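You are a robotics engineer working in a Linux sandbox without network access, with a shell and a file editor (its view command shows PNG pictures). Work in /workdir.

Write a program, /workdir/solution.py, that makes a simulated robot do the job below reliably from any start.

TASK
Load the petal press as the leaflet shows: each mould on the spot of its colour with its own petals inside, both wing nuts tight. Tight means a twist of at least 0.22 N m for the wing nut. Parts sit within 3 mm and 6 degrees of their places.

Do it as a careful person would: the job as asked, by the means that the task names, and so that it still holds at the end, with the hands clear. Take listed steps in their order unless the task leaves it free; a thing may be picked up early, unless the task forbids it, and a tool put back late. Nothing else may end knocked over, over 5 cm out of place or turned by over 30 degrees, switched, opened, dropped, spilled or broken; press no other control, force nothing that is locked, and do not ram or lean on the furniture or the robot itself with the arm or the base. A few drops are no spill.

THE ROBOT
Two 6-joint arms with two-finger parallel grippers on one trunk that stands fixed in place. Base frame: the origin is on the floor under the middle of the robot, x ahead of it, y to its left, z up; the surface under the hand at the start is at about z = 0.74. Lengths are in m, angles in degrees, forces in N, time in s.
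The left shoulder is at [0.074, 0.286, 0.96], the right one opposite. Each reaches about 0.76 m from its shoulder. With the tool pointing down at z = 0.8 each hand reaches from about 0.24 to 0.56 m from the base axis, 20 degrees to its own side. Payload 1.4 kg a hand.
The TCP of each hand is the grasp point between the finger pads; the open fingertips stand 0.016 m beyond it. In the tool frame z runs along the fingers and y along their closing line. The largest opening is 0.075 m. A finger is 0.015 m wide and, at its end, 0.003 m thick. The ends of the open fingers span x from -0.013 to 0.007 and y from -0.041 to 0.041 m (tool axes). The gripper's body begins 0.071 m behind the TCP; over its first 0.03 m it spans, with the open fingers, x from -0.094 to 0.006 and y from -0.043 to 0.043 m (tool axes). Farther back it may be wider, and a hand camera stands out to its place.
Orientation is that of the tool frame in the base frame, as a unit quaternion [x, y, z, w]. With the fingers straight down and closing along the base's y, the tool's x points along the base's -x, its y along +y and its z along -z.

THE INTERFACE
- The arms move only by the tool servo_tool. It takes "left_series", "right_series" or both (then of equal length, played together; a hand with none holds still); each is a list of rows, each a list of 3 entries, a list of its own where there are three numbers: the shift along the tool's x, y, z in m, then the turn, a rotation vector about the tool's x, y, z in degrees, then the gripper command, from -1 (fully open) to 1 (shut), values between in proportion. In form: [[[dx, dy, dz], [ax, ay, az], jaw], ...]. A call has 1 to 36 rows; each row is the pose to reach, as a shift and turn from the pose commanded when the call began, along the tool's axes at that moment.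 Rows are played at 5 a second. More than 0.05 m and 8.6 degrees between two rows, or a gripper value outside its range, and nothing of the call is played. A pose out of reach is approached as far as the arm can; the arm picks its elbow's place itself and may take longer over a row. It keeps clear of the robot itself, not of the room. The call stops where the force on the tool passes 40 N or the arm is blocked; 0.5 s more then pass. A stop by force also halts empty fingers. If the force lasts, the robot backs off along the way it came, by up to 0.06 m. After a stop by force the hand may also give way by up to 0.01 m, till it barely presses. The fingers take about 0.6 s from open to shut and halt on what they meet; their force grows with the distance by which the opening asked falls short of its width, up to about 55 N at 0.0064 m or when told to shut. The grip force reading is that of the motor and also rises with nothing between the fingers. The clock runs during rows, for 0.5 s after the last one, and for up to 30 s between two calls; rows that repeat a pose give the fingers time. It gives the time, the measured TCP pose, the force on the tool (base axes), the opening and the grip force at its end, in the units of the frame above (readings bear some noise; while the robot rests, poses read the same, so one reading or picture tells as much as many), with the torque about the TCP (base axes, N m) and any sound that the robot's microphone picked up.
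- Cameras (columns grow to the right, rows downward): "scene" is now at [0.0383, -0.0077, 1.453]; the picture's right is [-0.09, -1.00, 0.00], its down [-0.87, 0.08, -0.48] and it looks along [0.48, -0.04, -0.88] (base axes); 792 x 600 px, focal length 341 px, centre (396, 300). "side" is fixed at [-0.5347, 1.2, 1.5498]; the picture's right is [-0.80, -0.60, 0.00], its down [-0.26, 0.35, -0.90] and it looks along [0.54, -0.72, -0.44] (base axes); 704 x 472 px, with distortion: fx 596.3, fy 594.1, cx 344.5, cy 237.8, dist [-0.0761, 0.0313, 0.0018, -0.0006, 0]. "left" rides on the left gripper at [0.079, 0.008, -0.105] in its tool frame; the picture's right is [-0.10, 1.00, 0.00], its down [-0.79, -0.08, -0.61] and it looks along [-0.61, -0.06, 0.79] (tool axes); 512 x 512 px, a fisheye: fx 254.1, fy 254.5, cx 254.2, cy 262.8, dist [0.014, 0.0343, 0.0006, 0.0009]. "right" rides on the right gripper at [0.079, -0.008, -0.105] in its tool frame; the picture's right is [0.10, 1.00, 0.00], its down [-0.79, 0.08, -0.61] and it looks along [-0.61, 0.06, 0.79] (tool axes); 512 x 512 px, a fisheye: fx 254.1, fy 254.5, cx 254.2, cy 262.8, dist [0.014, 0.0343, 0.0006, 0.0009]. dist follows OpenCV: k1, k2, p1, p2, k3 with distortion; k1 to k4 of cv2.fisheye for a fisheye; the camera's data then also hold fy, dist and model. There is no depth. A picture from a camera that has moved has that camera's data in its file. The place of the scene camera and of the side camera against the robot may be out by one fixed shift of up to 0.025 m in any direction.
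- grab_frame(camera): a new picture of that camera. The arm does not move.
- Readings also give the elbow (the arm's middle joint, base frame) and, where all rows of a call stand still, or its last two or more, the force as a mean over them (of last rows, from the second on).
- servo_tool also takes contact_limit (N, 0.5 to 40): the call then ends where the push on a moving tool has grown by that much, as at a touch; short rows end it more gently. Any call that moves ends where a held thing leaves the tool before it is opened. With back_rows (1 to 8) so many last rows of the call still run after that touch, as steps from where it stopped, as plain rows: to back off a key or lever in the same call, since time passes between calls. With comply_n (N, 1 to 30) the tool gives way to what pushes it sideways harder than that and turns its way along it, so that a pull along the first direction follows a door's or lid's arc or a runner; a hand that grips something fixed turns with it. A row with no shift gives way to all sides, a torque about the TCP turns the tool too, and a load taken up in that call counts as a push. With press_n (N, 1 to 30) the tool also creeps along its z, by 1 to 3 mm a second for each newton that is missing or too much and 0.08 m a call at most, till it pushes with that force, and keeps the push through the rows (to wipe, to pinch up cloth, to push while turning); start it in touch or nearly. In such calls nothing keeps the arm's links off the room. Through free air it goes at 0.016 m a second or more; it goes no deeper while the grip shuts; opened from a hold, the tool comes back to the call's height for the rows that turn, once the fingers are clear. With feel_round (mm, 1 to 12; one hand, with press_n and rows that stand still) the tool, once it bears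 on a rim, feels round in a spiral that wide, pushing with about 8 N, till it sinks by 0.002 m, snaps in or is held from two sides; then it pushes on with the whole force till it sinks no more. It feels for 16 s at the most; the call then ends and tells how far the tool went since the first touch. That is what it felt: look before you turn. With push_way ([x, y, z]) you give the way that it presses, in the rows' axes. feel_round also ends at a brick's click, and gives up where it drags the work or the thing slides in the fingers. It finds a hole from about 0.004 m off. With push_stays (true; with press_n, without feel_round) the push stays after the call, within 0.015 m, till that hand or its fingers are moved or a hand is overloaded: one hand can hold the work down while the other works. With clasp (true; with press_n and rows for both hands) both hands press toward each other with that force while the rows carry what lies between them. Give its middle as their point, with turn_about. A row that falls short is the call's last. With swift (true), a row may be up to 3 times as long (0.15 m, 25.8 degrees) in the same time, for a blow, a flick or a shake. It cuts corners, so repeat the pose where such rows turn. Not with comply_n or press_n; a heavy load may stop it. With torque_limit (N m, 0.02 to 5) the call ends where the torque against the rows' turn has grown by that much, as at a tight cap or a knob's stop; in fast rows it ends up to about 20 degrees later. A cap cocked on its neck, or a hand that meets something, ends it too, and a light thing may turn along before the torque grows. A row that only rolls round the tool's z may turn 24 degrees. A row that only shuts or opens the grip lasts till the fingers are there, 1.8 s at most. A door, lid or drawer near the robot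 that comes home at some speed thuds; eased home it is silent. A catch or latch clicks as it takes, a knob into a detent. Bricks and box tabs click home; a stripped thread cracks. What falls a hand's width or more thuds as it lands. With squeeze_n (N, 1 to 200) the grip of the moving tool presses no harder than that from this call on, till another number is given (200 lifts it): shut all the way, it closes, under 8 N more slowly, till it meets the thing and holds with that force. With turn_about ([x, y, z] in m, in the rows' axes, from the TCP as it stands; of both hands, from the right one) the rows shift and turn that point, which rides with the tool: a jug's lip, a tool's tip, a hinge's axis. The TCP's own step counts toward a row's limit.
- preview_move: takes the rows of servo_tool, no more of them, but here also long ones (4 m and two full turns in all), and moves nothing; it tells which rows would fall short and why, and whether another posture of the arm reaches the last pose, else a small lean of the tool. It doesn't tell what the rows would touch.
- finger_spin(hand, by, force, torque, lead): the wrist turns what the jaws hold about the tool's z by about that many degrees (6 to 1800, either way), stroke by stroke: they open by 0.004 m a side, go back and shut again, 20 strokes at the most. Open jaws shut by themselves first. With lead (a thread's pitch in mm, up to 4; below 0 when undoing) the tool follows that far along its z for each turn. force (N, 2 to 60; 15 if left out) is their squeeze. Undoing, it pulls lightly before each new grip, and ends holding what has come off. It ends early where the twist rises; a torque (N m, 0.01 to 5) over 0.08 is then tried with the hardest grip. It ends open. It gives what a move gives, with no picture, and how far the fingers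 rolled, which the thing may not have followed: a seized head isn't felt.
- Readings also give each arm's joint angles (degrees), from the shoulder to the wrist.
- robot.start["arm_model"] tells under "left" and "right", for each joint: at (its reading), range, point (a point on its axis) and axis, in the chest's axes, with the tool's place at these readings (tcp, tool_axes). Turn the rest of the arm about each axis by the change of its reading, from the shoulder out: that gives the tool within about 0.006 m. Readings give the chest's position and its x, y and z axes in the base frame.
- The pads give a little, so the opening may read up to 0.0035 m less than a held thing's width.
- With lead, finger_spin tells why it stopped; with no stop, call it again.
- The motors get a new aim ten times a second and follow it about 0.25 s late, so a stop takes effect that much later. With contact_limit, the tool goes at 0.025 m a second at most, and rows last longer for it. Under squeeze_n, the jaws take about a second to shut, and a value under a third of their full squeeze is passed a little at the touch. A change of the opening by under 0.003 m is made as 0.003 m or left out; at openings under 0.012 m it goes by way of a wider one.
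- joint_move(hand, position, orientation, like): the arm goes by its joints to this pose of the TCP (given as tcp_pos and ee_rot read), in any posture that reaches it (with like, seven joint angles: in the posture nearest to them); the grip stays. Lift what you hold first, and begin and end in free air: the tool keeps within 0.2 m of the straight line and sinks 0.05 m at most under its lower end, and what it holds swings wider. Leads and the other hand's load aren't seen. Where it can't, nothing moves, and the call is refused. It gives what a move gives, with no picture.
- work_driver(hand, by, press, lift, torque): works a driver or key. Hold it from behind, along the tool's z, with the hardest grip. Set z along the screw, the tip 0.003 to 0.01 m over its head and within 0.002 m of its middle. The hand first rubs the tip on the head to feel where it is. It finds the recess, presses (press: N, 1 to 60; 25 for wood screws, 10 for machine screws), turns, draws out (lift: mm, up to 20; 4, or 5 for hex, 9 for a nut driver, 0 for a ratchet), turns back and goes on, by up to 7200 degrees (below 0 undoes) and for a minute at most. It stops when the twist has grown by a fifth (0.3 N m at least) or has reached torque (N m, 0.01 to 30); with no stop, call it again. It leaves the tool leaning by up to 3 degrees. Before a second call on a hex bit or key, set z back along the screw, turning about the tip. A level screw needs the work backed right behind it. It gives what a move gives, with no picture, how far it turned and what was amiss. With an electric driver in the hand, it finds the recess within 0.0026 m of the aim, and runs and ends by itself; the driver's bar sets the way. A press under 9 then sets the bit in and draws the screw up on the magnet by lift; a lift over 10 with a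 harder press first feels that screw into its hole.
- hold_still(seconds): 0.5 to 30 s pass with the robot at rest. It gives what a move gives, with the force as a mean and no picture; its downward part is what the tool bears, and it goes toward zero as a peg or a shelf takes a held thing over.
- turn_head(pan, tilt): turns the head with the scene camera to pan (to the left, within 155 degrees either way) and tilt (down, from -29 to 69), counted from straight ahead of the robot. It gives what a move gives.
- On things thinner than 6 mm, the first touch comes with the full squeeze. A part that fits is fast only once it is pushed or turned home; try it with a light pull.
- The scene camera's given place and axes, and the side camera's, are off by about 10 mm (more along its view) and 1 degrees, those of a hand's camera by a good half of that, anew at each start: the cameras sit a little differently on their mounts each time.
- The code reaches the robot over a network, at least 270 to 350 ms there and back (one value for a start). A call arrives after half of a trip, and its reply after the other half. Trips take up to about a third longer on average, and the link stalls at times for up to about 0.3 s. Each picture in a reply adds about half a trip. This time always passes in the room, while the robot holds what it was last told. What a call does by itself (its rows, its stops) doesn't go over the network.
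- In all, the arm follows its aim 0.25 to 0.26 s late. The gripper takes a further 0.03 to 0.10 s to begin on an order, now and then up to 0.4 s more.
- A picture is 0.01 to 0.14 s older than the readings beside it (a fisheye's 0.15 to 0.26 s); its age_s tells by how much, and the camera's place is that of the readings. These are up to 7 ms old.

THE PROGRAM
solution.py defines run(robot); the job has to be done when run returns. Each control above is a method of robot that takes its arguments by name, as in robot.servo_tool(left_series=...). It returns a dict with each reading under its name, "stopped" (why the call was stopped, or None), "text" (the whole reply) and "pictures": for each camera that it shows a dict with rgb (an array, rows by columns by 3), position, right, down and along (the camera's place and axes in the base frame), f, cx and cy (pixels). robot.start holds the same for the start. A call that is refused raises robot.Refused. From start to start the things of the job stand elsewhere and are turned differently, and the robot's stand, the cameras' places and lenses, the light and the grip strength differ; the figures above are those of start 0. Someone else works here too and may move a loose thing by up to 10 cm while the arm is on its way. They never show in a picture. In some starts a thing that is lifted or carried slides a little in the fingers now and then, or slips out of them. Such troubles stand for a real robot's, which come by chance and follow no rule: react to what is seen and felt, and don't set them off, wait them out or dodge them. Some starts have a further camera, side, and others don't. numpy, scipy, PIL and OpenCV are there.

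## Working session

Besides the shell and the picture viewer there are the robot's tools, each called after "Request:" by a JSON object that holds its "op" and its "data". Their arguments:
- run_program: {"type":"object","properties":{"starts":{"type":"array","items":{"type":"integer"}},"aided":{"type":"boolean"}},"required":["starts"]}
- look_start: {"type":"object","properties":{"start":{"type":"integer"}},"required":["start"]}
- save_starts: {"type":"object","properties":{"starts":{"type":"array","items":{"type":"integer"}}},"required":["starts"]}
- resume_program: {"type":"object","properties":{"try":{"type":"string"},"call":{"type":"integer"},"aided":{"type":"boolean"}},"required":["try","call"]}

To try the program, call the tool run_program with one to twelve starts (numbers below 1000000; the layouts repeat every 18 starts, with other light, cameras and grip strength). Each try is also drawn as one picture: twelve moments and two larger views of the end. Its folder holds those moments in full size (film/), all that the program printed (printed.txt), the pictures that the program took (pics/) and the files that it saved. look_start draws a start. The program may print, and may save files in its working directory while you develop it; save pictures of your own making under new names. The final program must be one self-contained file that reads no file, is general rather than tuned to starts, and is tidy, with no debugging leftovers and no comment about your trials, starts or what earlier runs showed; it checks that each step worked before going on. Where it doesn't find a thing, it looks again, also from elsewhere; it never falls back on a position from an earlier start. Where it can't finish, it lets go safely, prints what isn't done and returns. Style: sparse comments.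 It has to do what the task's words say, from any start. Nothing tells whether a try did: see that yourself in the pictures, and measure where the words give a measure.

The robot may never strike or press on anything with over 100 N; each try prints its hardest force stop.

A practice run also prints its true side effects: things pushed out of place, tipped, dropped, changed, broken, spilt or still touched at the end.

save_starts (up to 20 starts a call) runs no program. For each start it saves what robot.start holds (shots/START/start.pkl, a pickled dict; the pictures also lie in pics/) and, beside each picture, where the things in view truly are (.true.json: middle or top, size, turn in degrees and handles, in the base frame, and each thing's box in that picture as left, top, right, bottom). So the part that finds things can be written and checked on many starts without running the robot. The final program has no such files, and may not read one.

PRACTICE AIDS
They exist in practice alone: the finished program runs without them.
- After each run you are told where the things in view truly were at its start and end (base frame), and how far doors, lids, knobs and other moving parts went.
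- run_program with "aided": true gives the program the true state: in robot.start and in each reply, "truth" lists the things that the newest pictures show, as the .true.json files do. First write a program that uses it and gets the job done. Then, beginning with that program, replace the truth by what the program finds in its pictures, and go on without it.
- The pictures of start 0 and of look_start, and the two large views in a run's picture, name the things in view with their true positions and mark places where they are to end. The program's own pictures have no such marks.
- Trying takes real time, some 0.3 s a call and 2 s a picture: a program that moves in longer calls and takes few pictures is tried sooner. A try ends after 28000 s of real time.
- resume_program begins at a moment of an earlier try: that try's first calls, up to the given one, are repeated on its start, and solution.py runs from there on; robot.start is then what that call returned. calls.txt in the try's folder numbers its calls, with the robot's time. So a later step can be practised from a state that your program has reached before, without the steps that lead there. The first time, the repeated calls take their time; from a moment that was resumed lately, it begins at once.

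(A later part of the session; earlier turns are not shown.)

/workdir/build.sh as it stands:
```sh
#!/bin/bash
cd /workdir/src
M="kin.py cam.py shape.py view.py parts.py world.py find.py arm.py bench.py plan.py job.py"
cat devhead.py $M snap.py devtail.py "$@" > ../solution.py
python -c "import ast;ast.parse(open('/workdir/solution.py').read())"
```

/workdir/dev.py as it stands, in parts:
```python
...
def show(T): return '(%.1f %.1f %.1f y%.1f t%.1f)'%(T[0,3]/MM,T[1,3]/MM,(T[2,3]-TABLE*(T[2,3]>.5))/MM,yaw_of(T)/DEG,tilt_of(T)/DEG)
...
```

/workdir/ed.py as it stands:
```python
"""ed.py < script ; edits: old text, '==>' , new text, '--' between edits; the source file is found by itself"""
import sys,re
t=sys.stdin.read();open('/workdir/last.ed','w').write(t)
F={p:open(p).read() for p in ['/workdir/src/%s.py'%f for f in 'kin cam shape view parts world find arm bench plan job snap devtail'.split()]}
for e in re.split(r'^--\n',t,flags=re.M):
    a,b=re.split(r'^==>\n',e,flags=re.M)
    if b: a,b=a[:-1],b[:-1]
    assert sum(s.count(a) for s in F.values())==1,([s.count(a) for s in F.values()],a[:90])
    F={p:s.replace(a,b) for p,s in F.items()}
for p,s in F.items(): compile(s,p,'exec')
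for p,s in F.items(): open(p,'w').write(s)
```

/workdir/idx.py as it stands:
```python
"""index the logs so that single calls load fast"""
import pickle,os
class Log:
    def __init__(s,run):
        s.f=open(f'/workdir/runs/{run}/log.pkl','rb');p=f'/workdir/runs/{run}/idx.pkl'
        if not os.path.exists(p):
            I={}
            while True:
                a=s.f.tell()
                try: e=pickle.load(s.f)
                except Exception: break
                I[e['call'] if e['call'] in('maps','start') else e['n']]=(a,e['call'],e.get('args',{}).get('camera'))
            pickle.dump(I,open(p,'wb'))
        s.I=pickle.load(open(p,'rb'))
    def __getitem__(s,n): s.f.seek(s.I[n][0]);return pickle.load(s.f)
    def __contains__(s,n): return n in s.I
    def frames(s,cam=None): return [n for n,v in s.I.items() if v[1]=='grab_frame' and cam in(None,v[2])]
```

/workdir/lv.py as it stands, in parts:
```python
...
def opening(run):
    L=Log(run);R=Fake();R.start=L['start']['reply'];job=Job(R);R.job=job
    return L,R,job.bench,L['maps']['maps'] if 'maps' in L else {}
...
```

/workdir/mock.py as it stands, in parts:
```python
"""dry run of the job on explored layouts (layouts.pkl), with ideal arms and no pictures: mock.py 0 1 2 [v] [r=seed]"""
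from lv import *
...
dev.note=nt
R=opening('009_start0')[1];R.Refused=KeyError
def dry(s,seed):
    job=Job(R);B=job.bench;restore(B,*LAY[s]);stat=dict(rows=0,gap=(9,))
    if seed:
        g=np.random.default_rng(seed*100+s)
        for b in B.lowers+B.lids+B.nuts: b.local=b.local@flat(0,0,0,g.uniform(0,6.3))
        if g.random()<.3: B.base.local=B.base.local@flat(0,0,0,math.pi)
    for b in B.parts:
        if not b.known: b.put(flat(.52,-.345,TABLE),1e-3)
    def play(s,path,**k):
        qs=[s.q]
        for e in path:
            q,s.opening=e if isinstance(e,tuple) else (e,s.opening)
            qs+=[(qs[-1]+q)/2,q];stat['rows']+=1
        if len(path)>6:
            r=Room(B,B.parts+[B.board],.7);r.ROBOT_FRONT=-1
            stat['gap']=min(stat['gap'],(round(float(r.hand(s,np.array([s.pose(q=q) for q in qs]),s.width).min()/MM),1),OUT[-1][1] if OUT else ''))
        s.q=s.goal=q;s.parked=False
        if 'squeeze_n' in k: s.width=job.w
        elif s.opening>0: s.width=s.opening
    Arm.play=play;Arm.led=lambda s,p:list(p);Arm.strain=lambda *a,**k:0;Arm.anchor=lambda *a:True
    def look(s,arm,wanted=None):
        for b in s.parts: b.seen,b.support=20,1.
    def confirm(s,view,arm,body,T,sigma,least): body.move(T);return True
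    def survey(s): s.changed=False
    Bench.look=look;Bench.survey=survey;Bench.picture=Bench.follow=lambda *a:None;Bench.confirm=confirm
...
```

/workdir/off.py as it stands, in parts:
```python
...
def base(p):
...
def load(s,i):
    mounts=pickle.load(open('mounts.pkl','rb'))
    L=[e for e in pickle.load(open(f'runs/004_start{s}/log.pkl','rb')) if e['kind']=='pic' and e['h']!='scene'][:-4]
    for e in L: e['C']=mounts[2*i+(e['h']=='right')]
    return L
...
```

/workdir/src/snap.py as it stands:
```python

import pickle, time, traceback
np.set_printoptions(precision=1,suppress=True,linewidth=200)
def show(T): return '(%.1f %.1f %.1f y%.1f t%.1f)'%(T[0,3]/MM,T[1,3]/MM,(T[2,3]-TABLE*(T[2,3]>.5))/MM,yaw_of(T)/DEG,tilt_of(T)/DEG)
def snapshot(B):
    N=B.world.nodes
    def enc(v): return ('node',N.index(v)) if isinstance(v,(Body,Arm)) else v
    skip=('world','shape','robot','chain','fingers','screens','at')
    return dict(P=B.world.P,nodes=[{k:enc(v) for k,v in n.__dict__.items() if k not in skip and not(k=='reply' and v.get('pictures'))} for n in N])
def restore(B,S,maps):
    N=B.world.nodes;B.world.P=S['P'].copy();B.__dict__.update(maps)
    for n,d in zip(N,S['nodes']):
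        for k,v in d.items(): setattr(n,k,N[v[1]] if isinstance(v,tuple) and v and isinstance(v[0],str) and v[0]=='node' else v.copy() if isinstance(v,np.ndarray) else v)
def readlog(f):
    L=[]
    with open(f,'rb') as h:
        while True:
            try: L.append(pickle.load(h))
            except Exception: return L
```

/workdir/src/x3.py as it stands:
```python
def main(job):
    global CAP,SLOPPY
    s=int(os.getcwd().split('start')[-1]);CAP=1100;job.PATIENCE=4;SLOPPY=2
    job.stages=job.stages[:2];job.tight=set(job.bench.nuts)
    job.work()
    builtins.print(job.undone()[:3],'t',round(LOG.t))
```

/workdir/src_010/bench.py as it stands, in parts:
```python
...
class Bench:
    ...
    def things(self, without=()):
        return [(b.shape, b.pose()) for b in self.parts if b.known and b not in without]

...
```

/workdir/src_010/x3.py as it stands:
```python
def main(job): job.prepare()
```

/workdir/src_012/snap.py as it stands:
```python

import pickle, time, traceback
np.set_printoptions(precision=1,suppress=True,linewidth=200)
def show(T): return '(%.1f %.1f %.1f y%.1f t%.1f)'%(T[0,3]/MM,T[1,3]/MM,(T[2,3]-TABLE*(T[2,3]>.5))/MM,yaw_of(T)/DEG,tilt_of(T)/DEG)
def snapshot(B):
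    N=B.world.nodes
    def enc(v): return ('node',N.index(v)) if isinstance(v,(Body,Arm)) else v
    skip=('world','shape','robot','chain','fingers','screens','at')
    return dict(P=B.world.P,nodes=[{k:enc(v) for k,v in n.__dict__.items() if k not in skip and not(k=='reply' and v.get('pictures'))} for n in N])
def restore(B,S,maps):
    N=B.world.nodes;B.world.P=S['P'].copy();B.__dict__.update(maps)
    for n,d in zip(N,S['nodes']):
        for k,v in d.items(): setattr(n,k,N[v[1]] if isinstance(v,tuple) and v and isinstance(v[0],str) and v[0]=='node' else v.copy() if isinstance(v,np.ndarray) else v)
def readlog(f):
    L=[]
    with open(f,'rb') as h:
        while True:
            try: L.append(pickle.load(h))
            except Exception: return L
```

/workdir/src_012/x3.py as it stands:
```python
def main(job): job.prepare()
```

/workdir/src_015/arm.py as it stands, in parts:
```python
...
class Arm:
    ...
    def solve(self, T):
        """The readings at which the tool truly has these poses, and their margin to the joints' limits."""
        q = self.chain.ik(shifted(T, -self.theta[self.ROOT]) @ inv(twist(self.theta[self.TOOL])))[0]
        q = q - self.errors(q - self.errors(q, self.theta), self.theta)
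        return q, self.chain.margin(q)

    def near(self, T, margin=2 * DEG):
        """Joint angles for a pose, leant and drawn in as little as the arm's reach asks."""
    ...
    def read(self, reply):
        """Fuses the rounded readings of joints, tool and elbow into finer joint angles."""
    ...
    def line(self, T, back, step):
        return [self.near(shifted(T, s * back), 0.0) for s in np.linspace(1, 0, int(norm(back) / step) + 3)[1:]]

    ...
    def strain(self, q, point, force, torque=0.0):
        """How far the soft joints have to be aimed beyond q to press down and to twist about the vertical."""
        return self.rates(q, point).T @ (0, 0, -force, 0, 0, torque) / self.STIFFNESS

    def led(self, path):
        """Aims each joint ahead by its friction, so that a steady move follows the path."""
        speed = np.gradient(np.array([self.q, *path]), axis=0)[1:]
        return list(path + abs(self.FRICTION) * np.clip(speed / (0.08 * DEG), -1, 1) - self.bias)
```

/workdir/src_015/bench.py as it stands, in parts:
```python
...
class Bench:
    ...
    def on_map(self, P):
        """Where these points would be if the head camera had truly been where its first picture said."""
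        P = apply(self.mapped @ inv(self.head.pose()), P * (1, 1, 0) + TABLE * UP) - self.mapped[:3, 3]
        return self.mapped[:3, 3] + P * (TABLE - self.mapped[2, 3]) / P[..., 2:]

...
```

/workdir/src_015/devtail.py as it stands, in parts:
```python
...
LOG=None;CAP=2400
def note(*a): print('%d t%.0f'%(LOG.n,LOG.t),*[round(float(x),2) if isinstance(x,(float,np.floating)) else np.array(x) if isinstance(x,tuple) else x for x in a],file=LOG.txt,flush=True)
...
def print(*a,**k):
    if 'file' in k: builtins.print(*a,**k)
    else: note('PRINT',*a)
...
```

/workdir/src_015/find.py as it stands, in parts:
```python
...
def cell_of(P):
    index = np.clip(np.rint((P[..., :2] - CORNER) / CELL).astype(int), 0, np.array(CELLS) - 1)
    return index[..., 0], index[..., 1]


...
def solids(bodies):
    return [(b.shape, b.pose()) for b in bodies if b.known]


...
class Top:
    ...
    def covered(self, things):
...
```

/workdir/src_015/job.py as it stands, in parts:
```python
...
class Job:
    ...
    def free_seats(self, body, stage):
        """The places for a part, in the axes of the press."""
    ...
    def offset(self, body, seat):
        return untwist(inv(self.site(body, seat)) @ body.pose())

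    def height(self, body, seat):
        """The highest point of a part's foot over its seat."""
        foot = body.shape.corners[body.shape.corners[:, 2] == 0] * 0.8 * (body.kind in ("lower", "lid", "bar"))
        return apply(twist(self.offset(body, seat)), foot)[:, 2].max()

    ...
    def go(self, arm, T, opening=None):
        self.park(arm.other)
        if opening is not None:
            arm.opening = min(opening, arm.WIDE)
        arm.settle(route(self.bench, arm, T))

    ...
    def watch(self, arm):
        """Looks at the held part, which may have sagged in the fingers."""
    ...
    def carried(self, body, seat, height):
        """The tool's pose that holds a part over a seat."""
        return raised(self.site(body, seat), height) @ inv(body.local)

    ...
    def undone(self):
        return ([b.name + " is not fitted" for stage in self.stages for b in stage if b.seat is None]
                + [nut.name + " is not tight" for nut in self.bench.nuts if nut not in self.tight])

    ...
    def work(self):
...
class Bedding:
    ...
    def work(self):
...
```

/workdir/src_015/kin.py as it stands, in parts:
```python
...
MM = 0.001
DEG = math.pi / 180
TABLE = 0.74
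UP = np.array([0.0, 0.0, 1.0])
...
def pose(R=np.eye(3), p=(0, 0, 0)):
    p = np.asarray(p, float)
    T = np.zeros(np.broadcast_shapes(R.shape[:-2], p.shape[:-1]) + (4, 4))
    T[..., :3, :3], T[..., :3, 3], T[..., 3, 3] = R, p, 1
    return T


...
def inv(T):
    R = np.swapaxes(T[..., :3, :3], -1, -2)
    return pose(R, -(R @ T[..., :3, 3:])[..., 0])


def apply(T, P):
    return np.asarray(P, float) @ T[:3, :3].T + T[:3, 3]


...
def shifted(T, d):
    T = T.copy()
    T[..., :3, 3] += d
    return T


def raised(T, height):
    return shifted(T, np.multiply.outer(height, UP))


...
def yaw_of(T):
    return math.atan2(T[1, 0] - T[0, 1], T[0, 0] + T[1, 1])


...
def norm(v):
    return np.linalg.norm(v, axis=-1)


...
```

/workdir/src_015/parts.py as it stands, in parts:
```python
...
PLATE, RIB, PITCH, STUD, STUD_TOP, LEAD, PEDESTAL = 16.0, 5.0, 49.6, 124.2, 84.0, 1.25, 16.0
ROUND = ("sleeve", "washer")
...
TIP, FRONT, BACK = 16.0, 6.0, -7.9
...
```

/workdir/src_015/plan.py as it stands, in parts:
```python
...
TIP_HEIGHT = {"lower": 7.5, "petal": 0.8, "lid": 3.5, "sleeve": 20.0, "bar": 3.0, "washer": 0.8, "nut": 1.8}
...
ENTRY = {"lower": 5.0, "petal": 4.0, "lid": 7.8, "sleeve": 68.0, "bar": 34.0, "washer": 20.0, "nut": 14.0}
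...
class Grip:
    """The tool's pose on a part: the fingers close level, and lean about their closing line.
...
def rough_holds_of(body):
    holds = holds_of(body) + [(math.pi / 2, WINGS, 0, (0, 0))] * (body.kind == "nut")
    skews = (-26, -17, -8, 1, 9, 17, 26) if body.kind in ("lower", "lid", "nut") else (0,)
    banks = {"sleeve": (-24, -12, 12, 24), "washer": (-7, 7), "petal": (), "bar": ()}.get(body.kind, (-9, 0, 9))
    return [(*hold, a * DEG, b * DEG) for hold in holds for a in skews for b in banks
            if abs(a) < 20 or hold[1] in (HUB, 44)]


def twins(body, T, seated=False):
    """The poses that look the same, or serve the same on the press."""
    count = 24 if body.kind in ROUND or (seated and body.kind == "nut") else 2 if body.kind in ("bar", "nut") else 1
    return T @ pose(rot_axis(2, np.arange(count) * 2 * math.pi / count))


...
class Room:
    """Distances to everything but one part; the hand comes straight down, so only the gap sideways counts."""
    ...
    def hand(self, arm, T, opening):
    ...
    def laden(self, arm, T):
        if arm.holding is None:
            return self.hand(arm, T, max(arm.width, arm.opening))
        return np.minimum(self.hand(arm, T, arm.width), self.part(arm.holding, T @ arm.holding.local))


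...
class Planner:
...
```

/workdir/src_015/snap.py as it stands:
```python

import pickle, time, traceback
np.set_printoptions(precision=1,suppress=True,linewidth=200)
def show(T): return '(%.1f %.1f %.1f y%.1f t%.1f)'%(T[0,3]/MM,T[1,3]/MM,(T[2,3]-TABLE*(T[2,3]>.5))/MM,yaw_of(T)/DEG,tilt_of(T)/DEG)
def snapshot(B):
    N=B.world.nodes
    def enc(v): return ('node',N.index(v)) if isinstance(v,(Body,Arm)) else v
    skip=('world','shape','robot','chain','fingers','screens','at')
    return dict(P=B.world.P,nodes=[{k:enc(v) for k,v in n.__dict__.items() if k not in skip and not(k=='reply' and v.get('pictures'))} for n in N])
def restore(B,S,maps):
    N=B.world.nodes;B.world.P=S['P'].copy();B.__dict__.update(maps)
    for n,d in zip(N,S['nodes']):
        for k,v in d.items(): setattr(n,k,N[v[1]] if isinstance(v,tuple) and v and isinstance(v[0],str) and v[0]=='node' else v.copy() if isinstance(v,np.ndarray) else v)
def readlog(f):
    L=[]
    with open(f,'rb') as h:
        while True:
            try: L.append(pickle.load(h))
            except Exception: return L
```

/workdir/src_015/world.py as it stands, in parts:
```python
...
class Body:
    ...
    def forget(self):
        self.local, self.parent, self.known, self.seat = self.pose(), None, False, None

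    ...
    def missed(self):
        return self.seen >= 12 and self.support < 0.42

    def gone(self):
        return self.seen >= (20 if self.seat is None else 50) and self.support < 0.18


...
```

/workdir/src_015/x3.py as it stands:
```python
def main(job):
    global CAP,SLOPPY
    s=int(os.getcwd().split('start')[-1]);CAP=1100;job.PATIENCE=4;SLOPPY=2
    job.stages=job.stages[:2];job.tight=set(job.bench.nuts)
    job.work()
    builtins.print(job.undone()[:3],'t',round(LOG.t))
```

```bash
cd /workdir && python ed.py <<'E'
    AMPLE = 15 * MM
    LEAFLET_SLOPE = 0.32
    ROBOT_FRONT = 0.168

    def __init__(self, bench, without=(), floor=TABLE):
        self.bench, self.floor, self.blocks, self.posts = bench, floor, [], np.zeros((0, 4))
==>
    AMPLE = 20 * MM
    LEAFLET_SLOPE = 0.25
    ROBOT_FRONT = 0.168

    def __init__(self, bench, without=(), floor=TABLE, berth=0.0):
        self.bench, self.floor, self.berth, self.blocks, self.posts = bench, floor, berth, [], np.zeros((0, 4))
--
        mapped[..., 0] -= self.LEAFLET_SLOPE * (P[..., 2] - TABLE)
        gap = np.minimum.reduce([bench.from_tall[cell_of(mapped)] - 5 * MM, wall, P[..., 0] - self.ROBOT_FRONT])
==>
        mapped[..., 0] += 3 * MM - self.LEAFLET_SLOPE * (P[..., 2] - TABLE)
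        leaflet = bench.from_tall[cell_of(mapped)] - 5 * MM - self.berth
        gap = np.minimum.reduce([leaflet, wall, P[..., 0] - self.ROBOT_FRONT])
--
def route(bench, arm, T):
==>
def paced(path):
    """The same way in steps small enough for the soft joints to keep to it."""
    rows = np.r_[0, np.cumsum((abs(np.diff(path, axis=0)) / np.radians([2.4, 2, 3.5, 4, 5, 7])).max(1))]
    steps = np.linspace(0, rows[-1], int(rows[-1]) + 2)[1:]
    return list(np.transpose([np.interp(steps, rows, joint) for joint in np.transpose(path)]))


def route(bench, arm, T):
--
    room, lifts, ways = Room(bench, [arm.holding], TABLE + 0.02 * (n > 1)), np.arange(0, 0.125, 0.008), []
==>
    narrow, wide = (Room(bench, [arm.holding], TABLE + 0.015 * (n > 1), berth) for berth in (-0.01, 0.012))
    dip, lifts, ways = 0.034 if norm((T - start)[:2, 3]) > 0.06 else 0.018, np.arange(0, 0.14, 0.009), []
--
        gap = room.laden(arm, np.concatenate([raised(way, h - 0.018) for h in lifts]))
        merit = np.minimum(gap, 0.012).reshape(len(lifts), -1) - 0.02 * lifts[:, None]
==>
        gap = narrow.laden(arm, np.concatenate([raised(way, h - dip) for h in lifts]))
        merit = gap.reshape(len(lifts), -1) - 0.02 * lifts[:, None]
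--
        path = [arm.near(P) for P in way]
        lack = np.maximum(0.012 - room.laden(arm, np.array([raised(arm.pose(q=q), -6 * MM) for q in path])), 0)
        ways.append((norm(lack) + 0.02 * abs(bulge), path[::2]))
        if lack.max() < max(lack[0], lack[-1]) + 2 * MM:
            break
    return [arm.ready] * arm.parked + min(ways, key=lambda w: w[0])[1] + [q1]
==>
        path = [arm.near(P, 4 * DEG) for P in way]
        lack = wide.AMPLE - wide.laden(arm, np.array([raised(arm.pose(q=q), -6 * MM) for q in path]))
        ways.append((norm(lack ** 2) / wide.AMPLE + 0.02 * abs(bulge), path))
        if lack.max() < 2 * MM or n == 0:
            break
    return [arm.ready] * arm.parked + paced([q0, *min(ways, key=lambda w: w[0])[1], q1])
--
        cost = (lean / (20 if seating else 30)) ** 2 + (5 * DEG / np.maximum(margin, DEG)) ** 2
==>
        cost = (lean / (20 if seating else 30)) ** 2 + (5 * DEG / np.maximum(margin, DEG)) ** 2
        cost += (14 / np.maximum(q[..., 2] / DEG - 20, 1)) ** 2
--
        margin = np.minimum(arm.solve(T)[1], arm.solve(shifted(T, rise * UP))[1])
==>
        q, margin = arm.solve(T)
        margin = np.minimum(margin, arm.solve(shifted(T, rise * UP))[1])
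--
    def glide(self, T, step=6 * MM, press=0.0, start=None):
        """Straight down to a pose, or from a start; trembling keeps the joints from sticking. May end in a push."""
        path = self.line(T, (self.pose() - T)[2, 3] * UP if start is None else (start - T)[:3, 3], step)
        trembles = [2] * len(path) + [2, 1.75, 1.5, 1.25, 1, 0]
        path += [path[-1] + self.strain(path[-1], T[:3, 3], press * s) for s in (0.3, 0.6, 1, 1, 1, 1)]
        self.play([q - self.bias + a * (-1) ** i * self.FRICTION for i, (q, a) in enumerate(zip(path, trembles))])
==>
    def glide(self, T, step=6 * MM, start=None):
        """Straight down to a pose, or from a start; trembling keeps the joints from sticking."""
        path = self.line(T, (self.pose() - T)[2, 3] * UP if start is None else (start - T)[:3, 3], step)
        rows = [(q, 2) for q in path] + [(path[-1], a) for a in (2, 1.75, 1.5, 1.25, 1, 0)]
        self.play([q - self.bias + a * (-1) ** i * self.FRICTION for i, (q, a) in enumerate(rows)])

    def press(self, T, step, force):
        """Steadily down to a pose, with a light push at the end."""
        path = self.led(self.line(T, (self.pose() - T)[2, 3] * UP, step))
        self.play(path + [path[-1] + self.strain(path[-1], T[:3, 3], force * s) for s in (0, 0.5, 1)])
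--
            arm.glide(self.carried(body, aim, entry - depth * MM), 2 * MM, 0.0 if body.kind == "petal" else 1.5)
            self.watch(arm)
            off, sunk = self.offset(body, seat), entry - self.height(body, seat) > enough * MM
            note("PECK", body.name, attempt, (entry - self.height(body, seat)) / MM, off[:3] / MM, off[3:] / DEG, round(body.support, 2), body.local[:3, 3] / MM)
            if body.kind == "petal":
                sight = apply(inv(body.pose()), arm.camera.pose()[:3, 3])
                off[:3] -= sight / sight[2] * (off[2] - np.clip(off[2], entry - 1.5 * MM, entry))
                note("PECK", body.name, "slid", off[:3] / MM, off[3:] / DEG, body.local[:3, 3] / MM)
                return norm(off[:2]) < (0.9 + 0.2 * attempt + SLOPPY) * MM and abs(off[5]) < 2.5 * DEG
==>
            arm.press(self.carried(body, aim, entry - depth * MM), 2 * MM, 1.5)
            self.watch(arm)
            off, sunk = self.offset(body, seat), entry - self.height(body, seat) > enough * MM
            note("PECK", body.name, attempt, (entry - self.height(body, seat)) / MM, off[:3] / MM, off[3:] / DEG, round(body.support, 2), body.local[:3, 3] / MM)
--
    def peck(self, arm, body, seat, aim, attempt):
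==>
    def offer(self, arm, stack, seat, aim, attempt):
        """Brings a petal stack onto the rim of its hollow, from where it drops in when let go."""
        entry = ENTRY["petal"] * MM
        arm.glide(self.carried(stack, aim, entry - 2.5 * MM), 2 * MM)
        self.watch(arm)
        off, sight = self.offset(stack, seat), apply(inv(stack.pose()), arm.camera.pose()[:3, 3])
        off[:3] -= sight / sight[2] * (off[2] - np.clip(off[2], entry - 1.5 * MM, entry))
        note("PECK", stack.name, attempt, "slid", off[:3] / MM, off[3:] / DEG, stack.local[:3, 3] / MM)
        return norm(off[:2]) < (1.6 + 0.25 * attempt) * MM and abs(off[5]) < 2.5 * DEG

    def peck(self, arm, body, seat, aim, attempt):
--
            if self.peck(arm, body, seat, aim, attempt):
==>
            if (self.offer if body.kind == "petal" else self.peck)(arm, body, seat, aim, attempt):
--
            if self.base.gone() or body.gone():
                break
==>
            tips = apply(inv(body.local), np.array([(FRONT, 0, TIP), (BACK, 0, TIP)]) * MM)[:, 2].min()
            if self.base.gone() or body.gone() or (attempt > 1 and tips < (TIP_HEIGHT[body.kind] - 4.5) * MM):
                break
--
        arm.glide(raised(T, -1.5 * MM) @ inv(body.local), 3 * MM, 1.0)
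==>
        arm.press(raised(T, -1.5 * MM) @ inv(body.local), 3 * MM, 1.0)
--
            arm.glide(self.carried(body, seat, -1.5 * MM), 4 * MM, 1.0)
==>
            arm.press(self.carried(body, seat, -1.5 * MM), 4 * MM, 1.0)
--
PECKS = {"lower": [(7, 2.3)], "petal": [(2.5, 0)], "lid": [(8, 4.2)], "nut": [(7, 3.5)]}
DEEP_PECKS = [(10, 4.5), (18, 12)]
SLOPPY = 0
==>
PECKS = {"lower": [(7, 2.3)], "lid": [(8, 4.2)], "nut": [(7, 3.8)]}
DEEP_PECKS = [(10, 4.5), (18, 12)]
--
22, 0.12, 0.48
==>
22, 0.12, 0.6
--
        least = 0.25 if body.kind in (*ROUND, "nut") else max(0.45, body.support - 0.12)
==>
        least = min(0.25, free - 0.12) if body.kind in (*ROUND, "nut") else max(0.45, free - 0.12)
--
            if b.missed() and b.parent is None:
                b.forget()
==>
            if b.missed() and (b.parent is None or (b.seen >= 30 and b.support < 0.15)):
                b.forget()
--
        floors = [TABLE + PEDESTAL * MM] * (body.kind == "petal")
        floors += [TABLE] * (self.mapped is not None or not floors)
        if body is not self.base:
            area &= self.whole_table if screens else self.table
        score, T = top.find(body, area, things, floors)
==>
        if body is not self.base:
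            area &= self.whole_table if screens else self.table
        floors = {TABLE: area}
        if body.kind == "petal":
            racked = top.covered(solids([self.board])) | (not self.board.known)
            floors = {TABLE: area & ~racked, TABLE + PEDESTAL * MM: area & racked}
        score, T = max((top.find(body, part, things, z) for z, part in floors.items()), key=lambda found: found[0])
--
    def find(self, body, area, others, floors):
        """The best match of a part as (score, pose); it may lie on the given floors or on other things."""
==>
    def find(self, body, area, others, ground):
        """The best match of a part as (score, pose); it may lie on the ground or on other things."""
--
            for floor in floors + [under]
==>
            for floor in [ground] + [under]
E
cat > src/x2.py <<'E'
def main(job):
    global CAP
    CAP=3600;job.PATIENCE=6
    job.work()
    builtins.print(job.undone()[:3],'t',round(LOG.t))
E
sed -i 's/SLOPPY=[0-9.]*;\?//; s/,SLOPPY//' src/x3.py; ./build.sh x2.py
(python mock.py 0 1 2 3 4 5 6 7 8 > m1.txt 2>&1 &) ; python mock.py 9 10 11 12 13 14 15 16 17 > m2.txt 2>&1; sleep 20; cat m1.txt m2.txt | cut -c1-260
```

```text
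== 9 0 56 s {'rows': 5838, 'gap': (2.4, 'nut 2')} [12, 12]
    yel:l0/6x> blu:l15/6x> nut:r39/8 Wl14/190 Wr14/190
== 10 0 56 s {'rows': 6097, 'gap': (-2.3, 'nut 1')} [12, 13]
    tea:l0/6x> yel:r34/7x blu:l-28/7x> whi:l39/18> nut:r44/10 nut:r-28/16> Wr14/190 Wr14/190
== 11 0 54 s {'rows': 6077, 'gap': (-3.0, 'blue lower mould')} [12, 12]
    whi:l-28/8x> blu:l39/8 blu:l8/5x yel:l-20/6x> nut:r28/12> Wl14/190 Wr14/189
found no way to fit sleeve 2
== 12 0 37 s {'rows': 2992, 'gap': (-2.0, 'yellow lid')} []
    yel:r8/6 blu:l0/6x> yel:l-20/9> whi:l-36/18>
== 13 0 31 s {'rows': 6012, 'gap': (5.6, 'sleeve 2')} [12, 12]
    tea:l22/8> red:r28/5 pin:r0/7> nut:r34/9> Wr14/190 Wl14/190
== 14 0 39 s {'rows': 6323, 'gap': (0.0, 'purple petal stack')} [12, 12]
    yel:l0/6> pin:r34/6 pur:r-10/5 yel:l0/6x> tea:l34/9> sle:r39/8 nut:r34/13> Wr14/190 Wl14/189
== 15 0 40 s {'rows': 5910, 'gap': (-5.0, 'orange petal stack')} [12, 12]
    yel:l-20/6x> tea:l28/16> pur:r0/5 tea:l0/5x> Wr14/190 Wl14/190
== 16 0 35 s {'rows': 6286, 'gap': (4.0, 'white lid')} [12, 12]
    yel:l0/8> tea:l0/8> whi:l28/8> yel:l0/6> whi:l39/10x> Wl14/190 Wr14/190
== 17 0 43 s {'rows': 5996, 'gap': (-2.0, 'teal lower mould')} [12, 12]
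    yel:r22/6 whi:l0/6> tea:l28/10> blu:l0/6> yel:l34/8x> Wr14/190 Wr14/190
```

```bash
cd /workdir && cat m1.txt | cut -c1-260; cat lay.py; python - <<'E'
import cv2,numpy as np
ims=[]
for s in (12,10,15,1):
    m=cv2.imread(f'shots/{s}/pics/000_scene.png');m=cv2.resize(m[130:430,60:740],None,fx=1.5,fy=1.5,interpolation=cv2.INTER_CUBIC);cv2.putText(m,str(s),(5,25),0,1,(0,0,255),2);ims.append(m)
cv2.imwrite('a.png',np.vstack([np.hstack(ims[:2]),np.hstack(ims[2:])]))
E
```

```text
import json,glob,pickle,sys,numpy as np,cv2
def truth(s):
    T={}
    for f in glob.glob(f'shots/{s}/pics/*.true.json'):
        for t in json.load(open(f))['things']: T[t['name']]=t
    return T
if __name__=='__main__':
  L=np.array([0.06,0.3]);R=np.array([0.06,-0.3])
  ims=[]
  for s in range(18):
    T=truth(s);b=T['petal press base'];c=np.array(b['centre'][:2]);a=np.radians(b['yaw']);u=np.array([np.cos(a),np.sin(a)]);u*=np.sign(u[1])
    d=lambda p,S:int(1000*np.linalg.norm(np.array(p[:2])-S))
    print(s,'studs/pockets L/R',' '.join(f'{d(c+u*k,L)}/{d(c+u*k,R)}' for k in(.125,.075,.025,-.025,-.075,-.125)),
      '| moulds',sorted(min(d(t['centre'],L),d(t['centre'],R)) for n,t in T.items() if 'mould' in n),'| petals',max(d(t['centre'],R) for n,t in T.items() if 'stack' in n))
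    p=pickle.load(open(f'shots/{s}/start.pkl','rb'))['pictures']['scene']
    X,Y=np.meshgrid(np.arange(0.85,0.12,-0.0025),np.arange(0.75,-0.85,-0.0025),indexing='ij')
    P=np.stack([X,Y,0*X+0.745],-1)-p['position'];z=P@p['along']
    m=cv2.remap(p['rgb'][...,::-1],(p['f']*(P@p['right'])/z+p['cx']).astype('f'),(p['f']*(P@p['down'])/z+p['cy']).astype('f'),cv2.INTER_CUBIC)
    for S in (L,R): cv2.circle(m,(int((0.75-S[1])/.0025),int((0.85-S[0])/.0025)),int(.535/.0025),(0,0,255),1)
    cv2.putText(m,str(s),(5,25),0,0.9,(0,0,255),2);ims.append(m)
  from mont import mont
  mont(ims,'a.png',3,1,flip=False)
```

View /workdir/a.png

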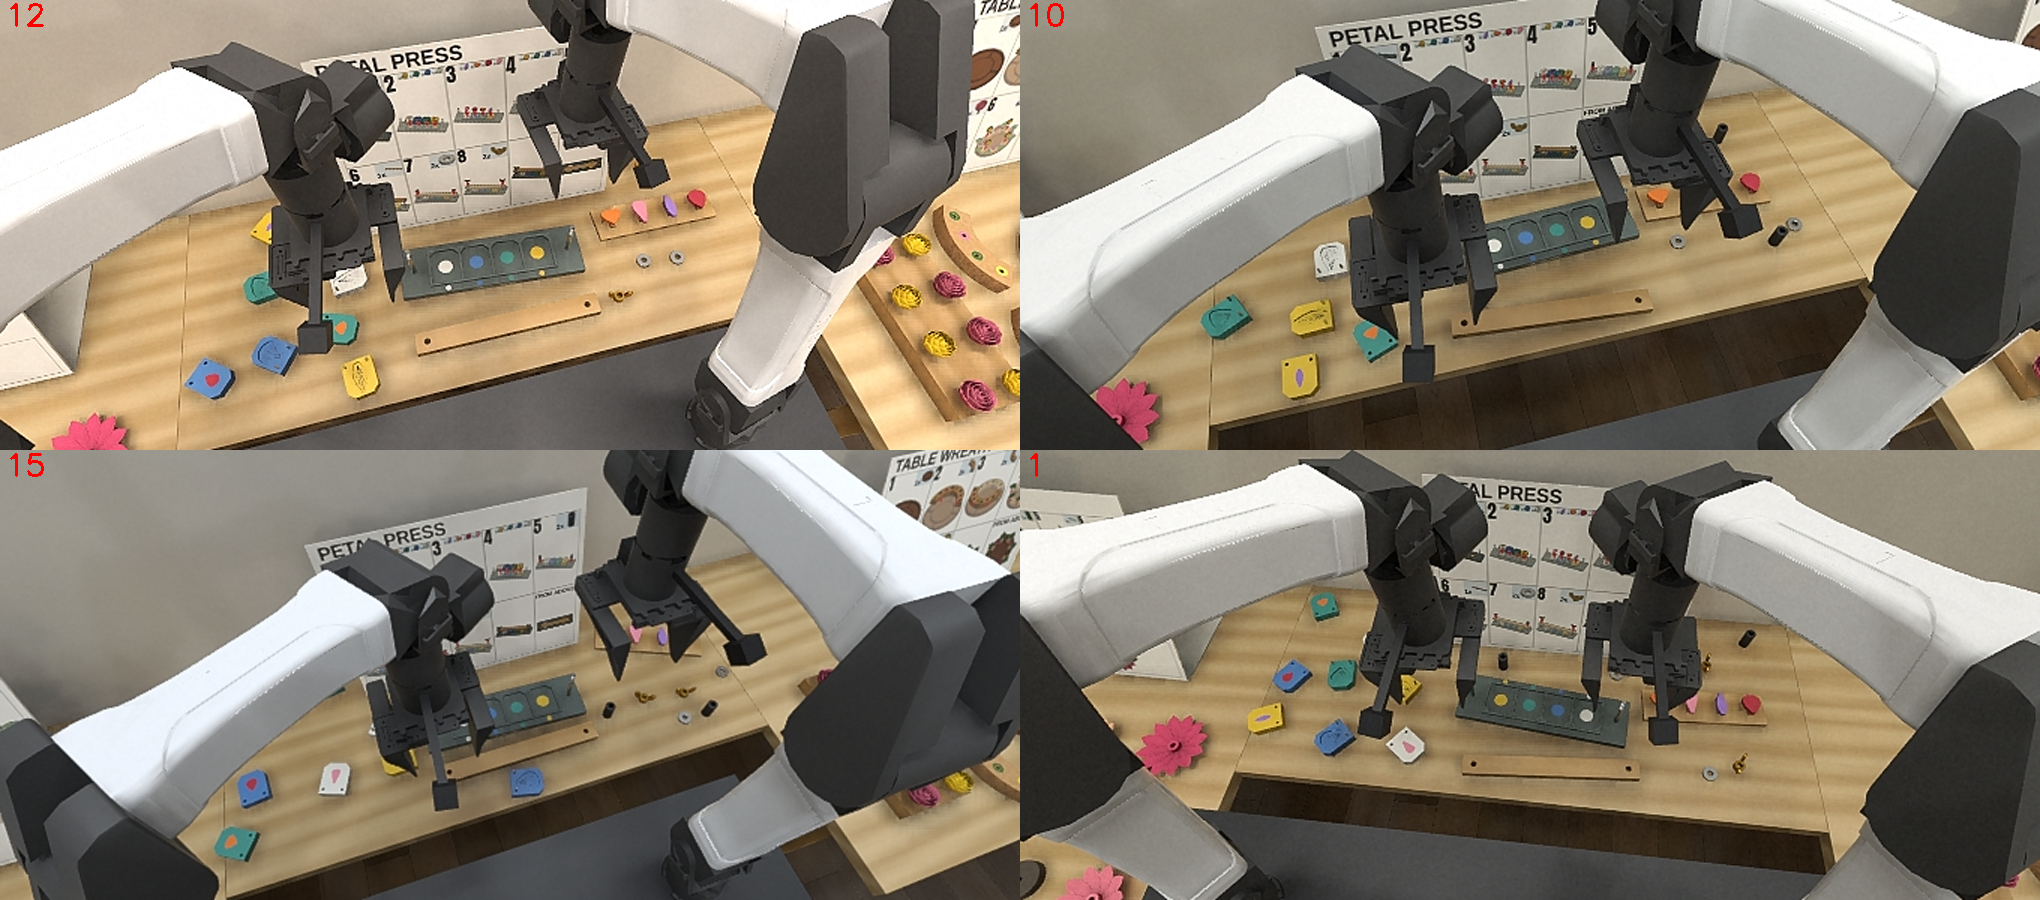

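```bash
cd /workdir && cat m1.txt | cut -c1-260; python ed.py <<'E'
        gap = np.minimum.reduce([leaflet, wall, P[..., 0] - self.ROBOT_FRONT])
==>
        gap = np.minimum.reduce([np.maximum(leaflet, (leaflet + 9 * MM) / 6), wall, P[..., 0] - self.ROBOT_FRONT])
E
./build.sh x2.py; python - <<'E'
import re
s=open('mock.py').read()
s=s.replace("""        if len(path)>6:
            r=Room(B,B.parts+[B.board],.7);r.ROBOT_FRONT=-1
            stat['gap']=min(stat['gap'],(round(float(r.hand(s,np.array([s.pose(q=q) for q in qs]),s.width).min()/MM),1),OUT[-1][1] if OUT else ''))
""","""        if len(path)>6:
            r=Room(B,B.parts+[B.board],.7,-.015);r.ROBOT_FRONT=-1;r.AMPLE=1;w=B.wall;B.wall=w+(0,0,0,.015)
            Ts=np.array([s.pose(q=q) for q in qs]);g=r.hand(s,Ts,s.width)/MM-15;B.wall=w;tag=OUT[-1][1][:12] if OUT else ''
            stat['gap']=min(stat['gap'],(round(float(g[-1]),1),tag))
            mid=(norm((Ts-Ts[0])[:,:2,3])>.035)&(norm((Ts-Ts[-1])[:,:2,3])>.035)
            if mid.any():
                stat['mid']=min(stat.get('mid',(99,)),(round(float(g[mid].min()),1),tag))
                r=Room(B,[s.holding],berth=-1);r.ROBOT_FRONT=-1
                for d in(0,10,20,30):
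                    if r.laden(s,raised(Ts[mid],-d*MM)).min()<4*MM: stat['dip']=min(stat.get('dip',(99,)),(d,tag))
""")
open('mock.py','w').write(s)
E
cat > mockall.sh <<'E'
python -u mock.py 0 1 2 3 4 5 6 7 8 $* > m1.txt 2>&1 &
python -u mock.py 9 10 11 12 13 14 15 16 17 $* > m2.txt 2>&1; wait; cat m1.txt m2.txt | cut -c1-220
E
chmod +x mockall.sh; ./mockall.sh
```

```text
== 0 0 48 s {'rows': 5764, 'gap': (5.1, 'nut 1')} [12, 13]
    whi:l34/6x yel:l0/5x> nut:r0/15> Wr14/190 Wl14/190
== 1 0 34 s {'rows': 5550, 'gap': (-3.5, 'teal lid')} [12, 12]
    whi:l15/6x pin:r0/5 red:r15/5 pur:r15/6 tea:l-36/10> sle:r-36/5 was:r34/6 Wl14/190 Wr14/190
== 2 0 45 s {'rows': 6900, 'gap': (2.0, 'teal lid')} [13, 24]
    blu:l34/7x yel:l8/8> whi:l0/12> whi:l28/8x tea:l39/13x> pin:r34/6 whi:l28/5x yel:l0/7x> blu:l39/16x tea:l34/11> cla:r28/5 was:r34/6 nut:r39/8 Wr14/190 Wl34/120
== 3 0 61 s {'rows': 5988, 'gap': (0.8, 'orange petal stack')} [13, 12]
    tea:l0/5x> whi:l-10/6x> tea:l28/8x> Wr14/190 Wl14/190
== 4 0 46 s {'rows': 5968, 'gap': (0.0, 'white lid')} [13, 12]
    tea:l34/6x yel:l34/6 yel:l0/5> blu:l-20/6x> Wl14/190 Wr14/190
== 5 0 35 s {'rows': 6699, 'gap': (4.0, 'yellow lid')} [12, 24]
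    whi:l28/6x blu:l34/10x tea:l0/8> yel:l39/12> tea:l0/6x> blu:l0/6x> yel:l22/7x> nut:r34/7 Wr14/190 Wl28/135
== 6 0 49 s {'rows': 6453, 'gap': (6.0, 'nut 1')} [24, 13]
    whi:l34/7x yel:l0/8> blu:r15/5 tea:l0/6x> yel:l0/6x> blu:l0/6x> nut:r34/6 Wr14/155 Wr14/190
== 7 0 30 s {'rows': 6611, 'gap': (-2.6, 'yellow lower mould')} [23, 12]
    blu:l28/5x tea:l0/9x> whi:l39/12> yel:l44/24> yel:l0/6x> blu:l34/6 whi:l-10/8x> Wl14/155 Wr14/190
== 8 0 69 s {'rows': 6300, 'gap': (2.0, 'white lid')} [12, 13]
    whi:l15/6x yel:l28/8x> tea:l44/10x> whi:l-20/5 yel:l0/6x> tea:l-20/7x> sle:r-36/6 nut:r39/8 nut:r0/14> Wl14/190 Wr14/190
Still running in the background as job /tmp/bash_jobs.1000/8898bfcedaf1 (pid 8062).
```

```bash
cd /workdir && cat m1.txt m2.txt | cut -c1-200 | grep -v "^   " ; grep -A1 "== 12\|== 7\|== 2 " m1.txt m2.txt | grep -v ==
```

```text
== 0 0 40 s {'rows': 5764, 'gap': (6.0, 'pink petal s'), 'mid': (22.0, 'nut 1')} [12, 13]
== 1 0 33 s {'rows': 5550, 'gap': (1.6, 'teal lid'), 'mid': (21.1, 'sleeve 2')} [12, 12]
== 2 0 63 s {'rows': 6900, 'gap': (2.0, 'teal lid'), 'mid': (24.4, 'teal lower m')} [13, 24]
== 3 0 106 s {'rows': 5988, 'gap': (2.4, 'orange petal'), 'mid': (18.0, 'left')} [13, 12]
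== 4 0 94 s {'rows': 5968, 'gap': (5.6, 'nut 1'), 'mid': (16.2, 'white lower ')} [13, 12]
== 5 0 69 s {'rows': 6699, 'gap': (8.0, 'yellow lid'), 'mid': (32.0, 'yellow lower')} [12, 24]
== 6 0 67 s {'rows': 6453, 'gap': (6.8, 'nut 1'), 'mid': (28.8, 'nut 2')} [24, 13]
== 7 0 54 s {'rows': 6611, 'gap': (1.4, 'yellow lower'), 'mid': (18.6, 'yellow lower')} [23, 12]
== 8 0 97 s {'rows': 6300, 'gap': (4.0, 'teal lower m'), 'mid': (20.8, 'yellow lower')} [12, 13]
== 9 0 50 s {'rows': 5838, 'gap': (6.8, 'nut 2'), 'mid': (17.6, 'yellow lower')} [12, 12]
== 10 0 58 s {'rows': 6097, 'gap': (-1.8, 'nut 1'), 'mid': (14.6, 'nut 2')} [12, 13]
== 11 0 87 s {'rows': 6077, 'gap': (-1.0, 'blue lower m'), 'mid': (21.6, 'purple petal'), 'dip': (30, 'left')} [12, 12]
found no way to fit sleeve 2
== 12 0 77 s {'rows': 2992, 'gap': (3.3, 'yellow lid'), 'mid': (15.0, 'white lid')} []
== 13 0 67 s {'rows': 6012, 'gap': (5.6, 'sleeve 2'), 'mid': (17.6, 'nut 1')} [12, 12]
== 14 0 77 s {'rows': 6323, 'gap': (0.0, 'purple petal'), 'mid': (13.4, 'nut 1')} [12, 12]
== 15 0 49 s {'rows': 5910, 'gap': (-3.0, 'teal lower m'), 'mid': (14.6, 'teal lower m')} [12, 12]
== 16 0 59 s {'rows': 6286, 'gap': (6.4, 'white lid'), 'mid': (30.0, 'teal lower m')} [12, 12]
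== 17 0 69 s {'rows': 5996, 'gap': (0.0, 'teal lower m'), 'mid': (22.0, 'teal lower m'), 'dip': (30, 'right')} [12, 12]
m1.txt-    blu:l34/7x yel:l8/8> whi:l0/12> whi:l28/8x tea:l39/13x> pin:r34/6 whi:l28/5x yel:l0/7x> blu:l39/16x tea:l34/11> cla:r28/5 was:r34/6 nut:r39/8 Wr14/190 Wl34/120
--
m1.txt-    blu:l28/5x tea:l0/9x> whi:l39/12> yel:l44/24> yel:l0/6x> blu:l34/6 whi:l-10/8x> Wl14/155 Wr14/190
--
m2.txt-    yel:r8/6 blu:l0/6x> yel:l-20/9> whi:l-36/18>
```

```bash
cd /workdir && cat > an54.py <<'E'
from lv import *
LAY=pickle.load(open('layouts.pkl','rb'));R=opening('009_start0')[1]
s=int(sys.argv[1]);job=Job(R);B=job.bench;restore(B,*LAY[s]);b=[b for b in B.parts if b.name==sys.argv[2]][0]
for o in B.parts: print(o.name,show(o.pose()),end='; ') if norm((o.pose()-b.pose())[:2,3])<.12 else 0
print('board',show(B.board.pose()),'base',show(B.base.pose()),'wall',B.wall/MM)
for st in job.stages:
    if b in st: break
    for o in st: T=job.free_seats(o,st)[0];o.put(B.base.pose()@T,1e-3,B.base);o.seat=T
y0=b.pose()[1,3]
for y in np.arange(y0-.12,y0+.12,.02):
    P=np.c_[np.arange(.4,.75,.001),np.full(350,y),np.full(350,TABLE)];d=B.from_tall[cell_of(B.on_map(P))]
    print(round(y,2),P[d<=0][:1,0]/MM,end=';')
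p=Planner(B,b);p.use(p.grips+[Grip(b,l,*h) for h in rough_holds_of(b) for l in LEANS])
out=[]
for arm in B.arms:
    T=twins(b,b.pose())[:,None]@p.G;m=np.minimum(arm.solve(T)[1],arm.solve(raised(T,6*MM))[1]);i,k=np.nonzero(m>-3*DEG)
    if not len(i): continue
    g=p.room.hand(arm,raised(T[i,k],2.5*MM),p.widths[k]+9*MM);g2=Room(B,[b],berth=-1).hand(arm,raised(T[i,k],2.5*MM),p.widths[k]+9*MM)
    out+=[(round(g[j]/MM,1),round(g2[j]/MM,1),arm.name,round(m[i[j],k[j]]/DEG),round(p.leans[k[j]]/DEG),round(p.rough[k[j]]/DEG),round(yaw_of(T[i[j],k[j]])/DEG),str(arm.solve(T[i[j],k[j]])[0]/DEG)) for j in range(len(i))]
print();[print(*o) for o in sorted(out)[::-1][:14]]
E
python an54.py 12 "sleeve 2"; grep -h "PLAN sleeve" runs/012_start12/notes.txt; python lv.py 012_start12 4 c=250,150,650,400 s=3
```

```text
sleeve 2 (0.0 0.0 0.0 y0.0 t0.0); board (407.2 -397.1 0.0 y-90.7 t0.0) base (381.3 -108.0 0.0 y-94.2 t0.0) wall [-1000.     -5.      0.    603.7]
-0.12 [479.];-0.1 [479.];-0.08 [479.];-0.06 [479.];-0.04 [481.];-0.02 [482.];0.0 [482.];0.02 [482.];0.04 [482.];0.06 [482.];0.08 [484.];0.1 [];
528 t1231 PLAN sleeve 1 right 0 17.5 1.7 True (265.2 -536.3 0.0 y-105.5 t0.0) (369.0 -231.1 15.7 y41.2 t0.4)
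555 t1300 PLAN sleeve 2 right -42 17.5 6.2 True (544.9 -371.1 -0.0 y-120.1 t0.0) (385.6 17.0 15.0 y146.2 t0.4)
```

View /workdir/a.png

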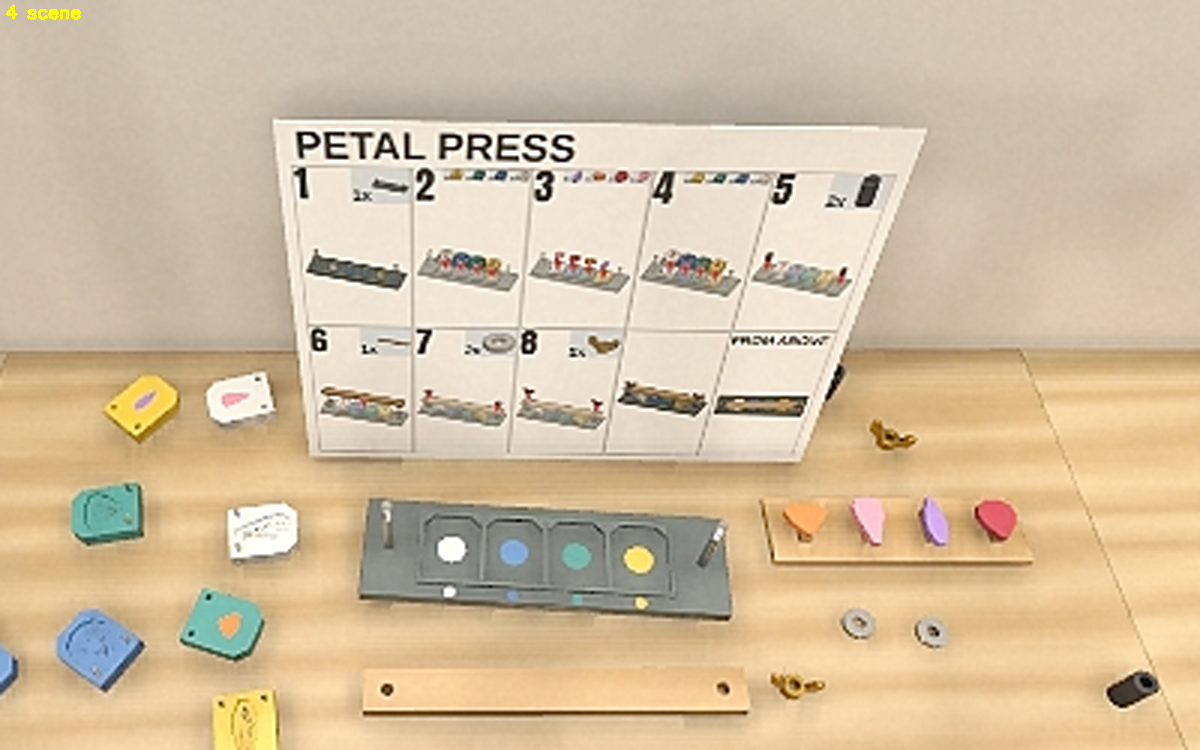

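```bash
cd /workdir && sed -i 's/flat(.52,-.345,TABLE)/flat(.548,-.372,TABLE)/' mock.py && python mock.py 12 | cut -c1-200; for f in runs/0*/notes.txt; do awk -v f=$f '/PLAN/{p=$4" "$5" "$6} /PRINT.*held thing|PRINT.*slipped/{print f,$1,$2,p}' $f; done; ls -d runs/*/notes.txt | wc -l; grep -h "TEXT" runs/015*/notes.txt | cut -d' ' -f4- | sed 's/[0-9.]\+/N/g' | cut -c1-170 | sort | uniq -c | sort -rn | head -12
```

```text
== 12 0 69 s {'rows': 5949, 'gap': (3.3, 'yellow lid'), 'mid': (-0.6, 'sleeve 2')} [12, 12]
    yel:r8/6 blu:l0/6x> yel:l-20/9> whi:l-36/18> sle:r-42/6 Wr14/190 Wl14/190
runs/008_start5/notes.txt 45 t126 teal lower mould
runs/009_start0/notes.txt 311 t690 teal lid right
runs/009_start16/notes.txt 48 t124 white lower mould
runs/009_start17/notes.txt 834 t1866 clamp bar right
runs/012_start1/notes.txt 145 t365 pink petal stack
runs/012_start1/notes.txt 184 t447 orange petal stack
runs/012_start13/notes.txt 314 t749 orange petal stack
runs/012_start2/notes.txt 246 t594 orange petal stack
runs/013_start16/notes.txt 58 t149 yellow lower mould
runs/015_start20/notes.txt 452 t1118 yellow lid right
runs/015_start20/notes.txt 551 t1360 teal lid left
runs/015_start31/notes.txt 103 t258 teal lower mould
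61
    393 servo_tool ['stops so far: N, the hardest at N N']
     12 joint_move ['stops so far: N, the hardest at N N']
     11 servo_tool ['stopped in row N (right hand): the torque grew by the amount asked; the commanded pose is now the measured one']
      7 servo_tool ['stopped in row N (left hand): the torque grew by the amount asked; the commanded pose is now the measured one']
      3 servo_tool ['stops so far: N, the hardest at N N', 'stopped in row N (left hand): the torque grew by the amount asked; the commanded pose is now the measured one']
      2 servo_tool ['stopped in row N (left hand): the held thing left the tool; the commanded pose is now the measured one']
      1 servo_tool ['the right forearm leant on something, up to N N']
      1 servo_tool ['stops so far: N, the hardest at N N', 'stopped in row N (right hand): the torque grew by the amount asked; the commanded pose is now the measured one']
      1 servo_tool ['stops so far: N, the hardest at N N', 'stopped in row N (right hand): the force on the tool passed its limit at N N (the readings are from after the stop); t
      1 servo_tool ['stopped in row N (right hand): the held thing left the tool; the commanded pose is now the measured one']
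      1 servo_tool ['right hand out of reach, approached as far as the arm can: row N (row N: joint N at its end (N is at the shoulder); short by N m and N degrees)']
```

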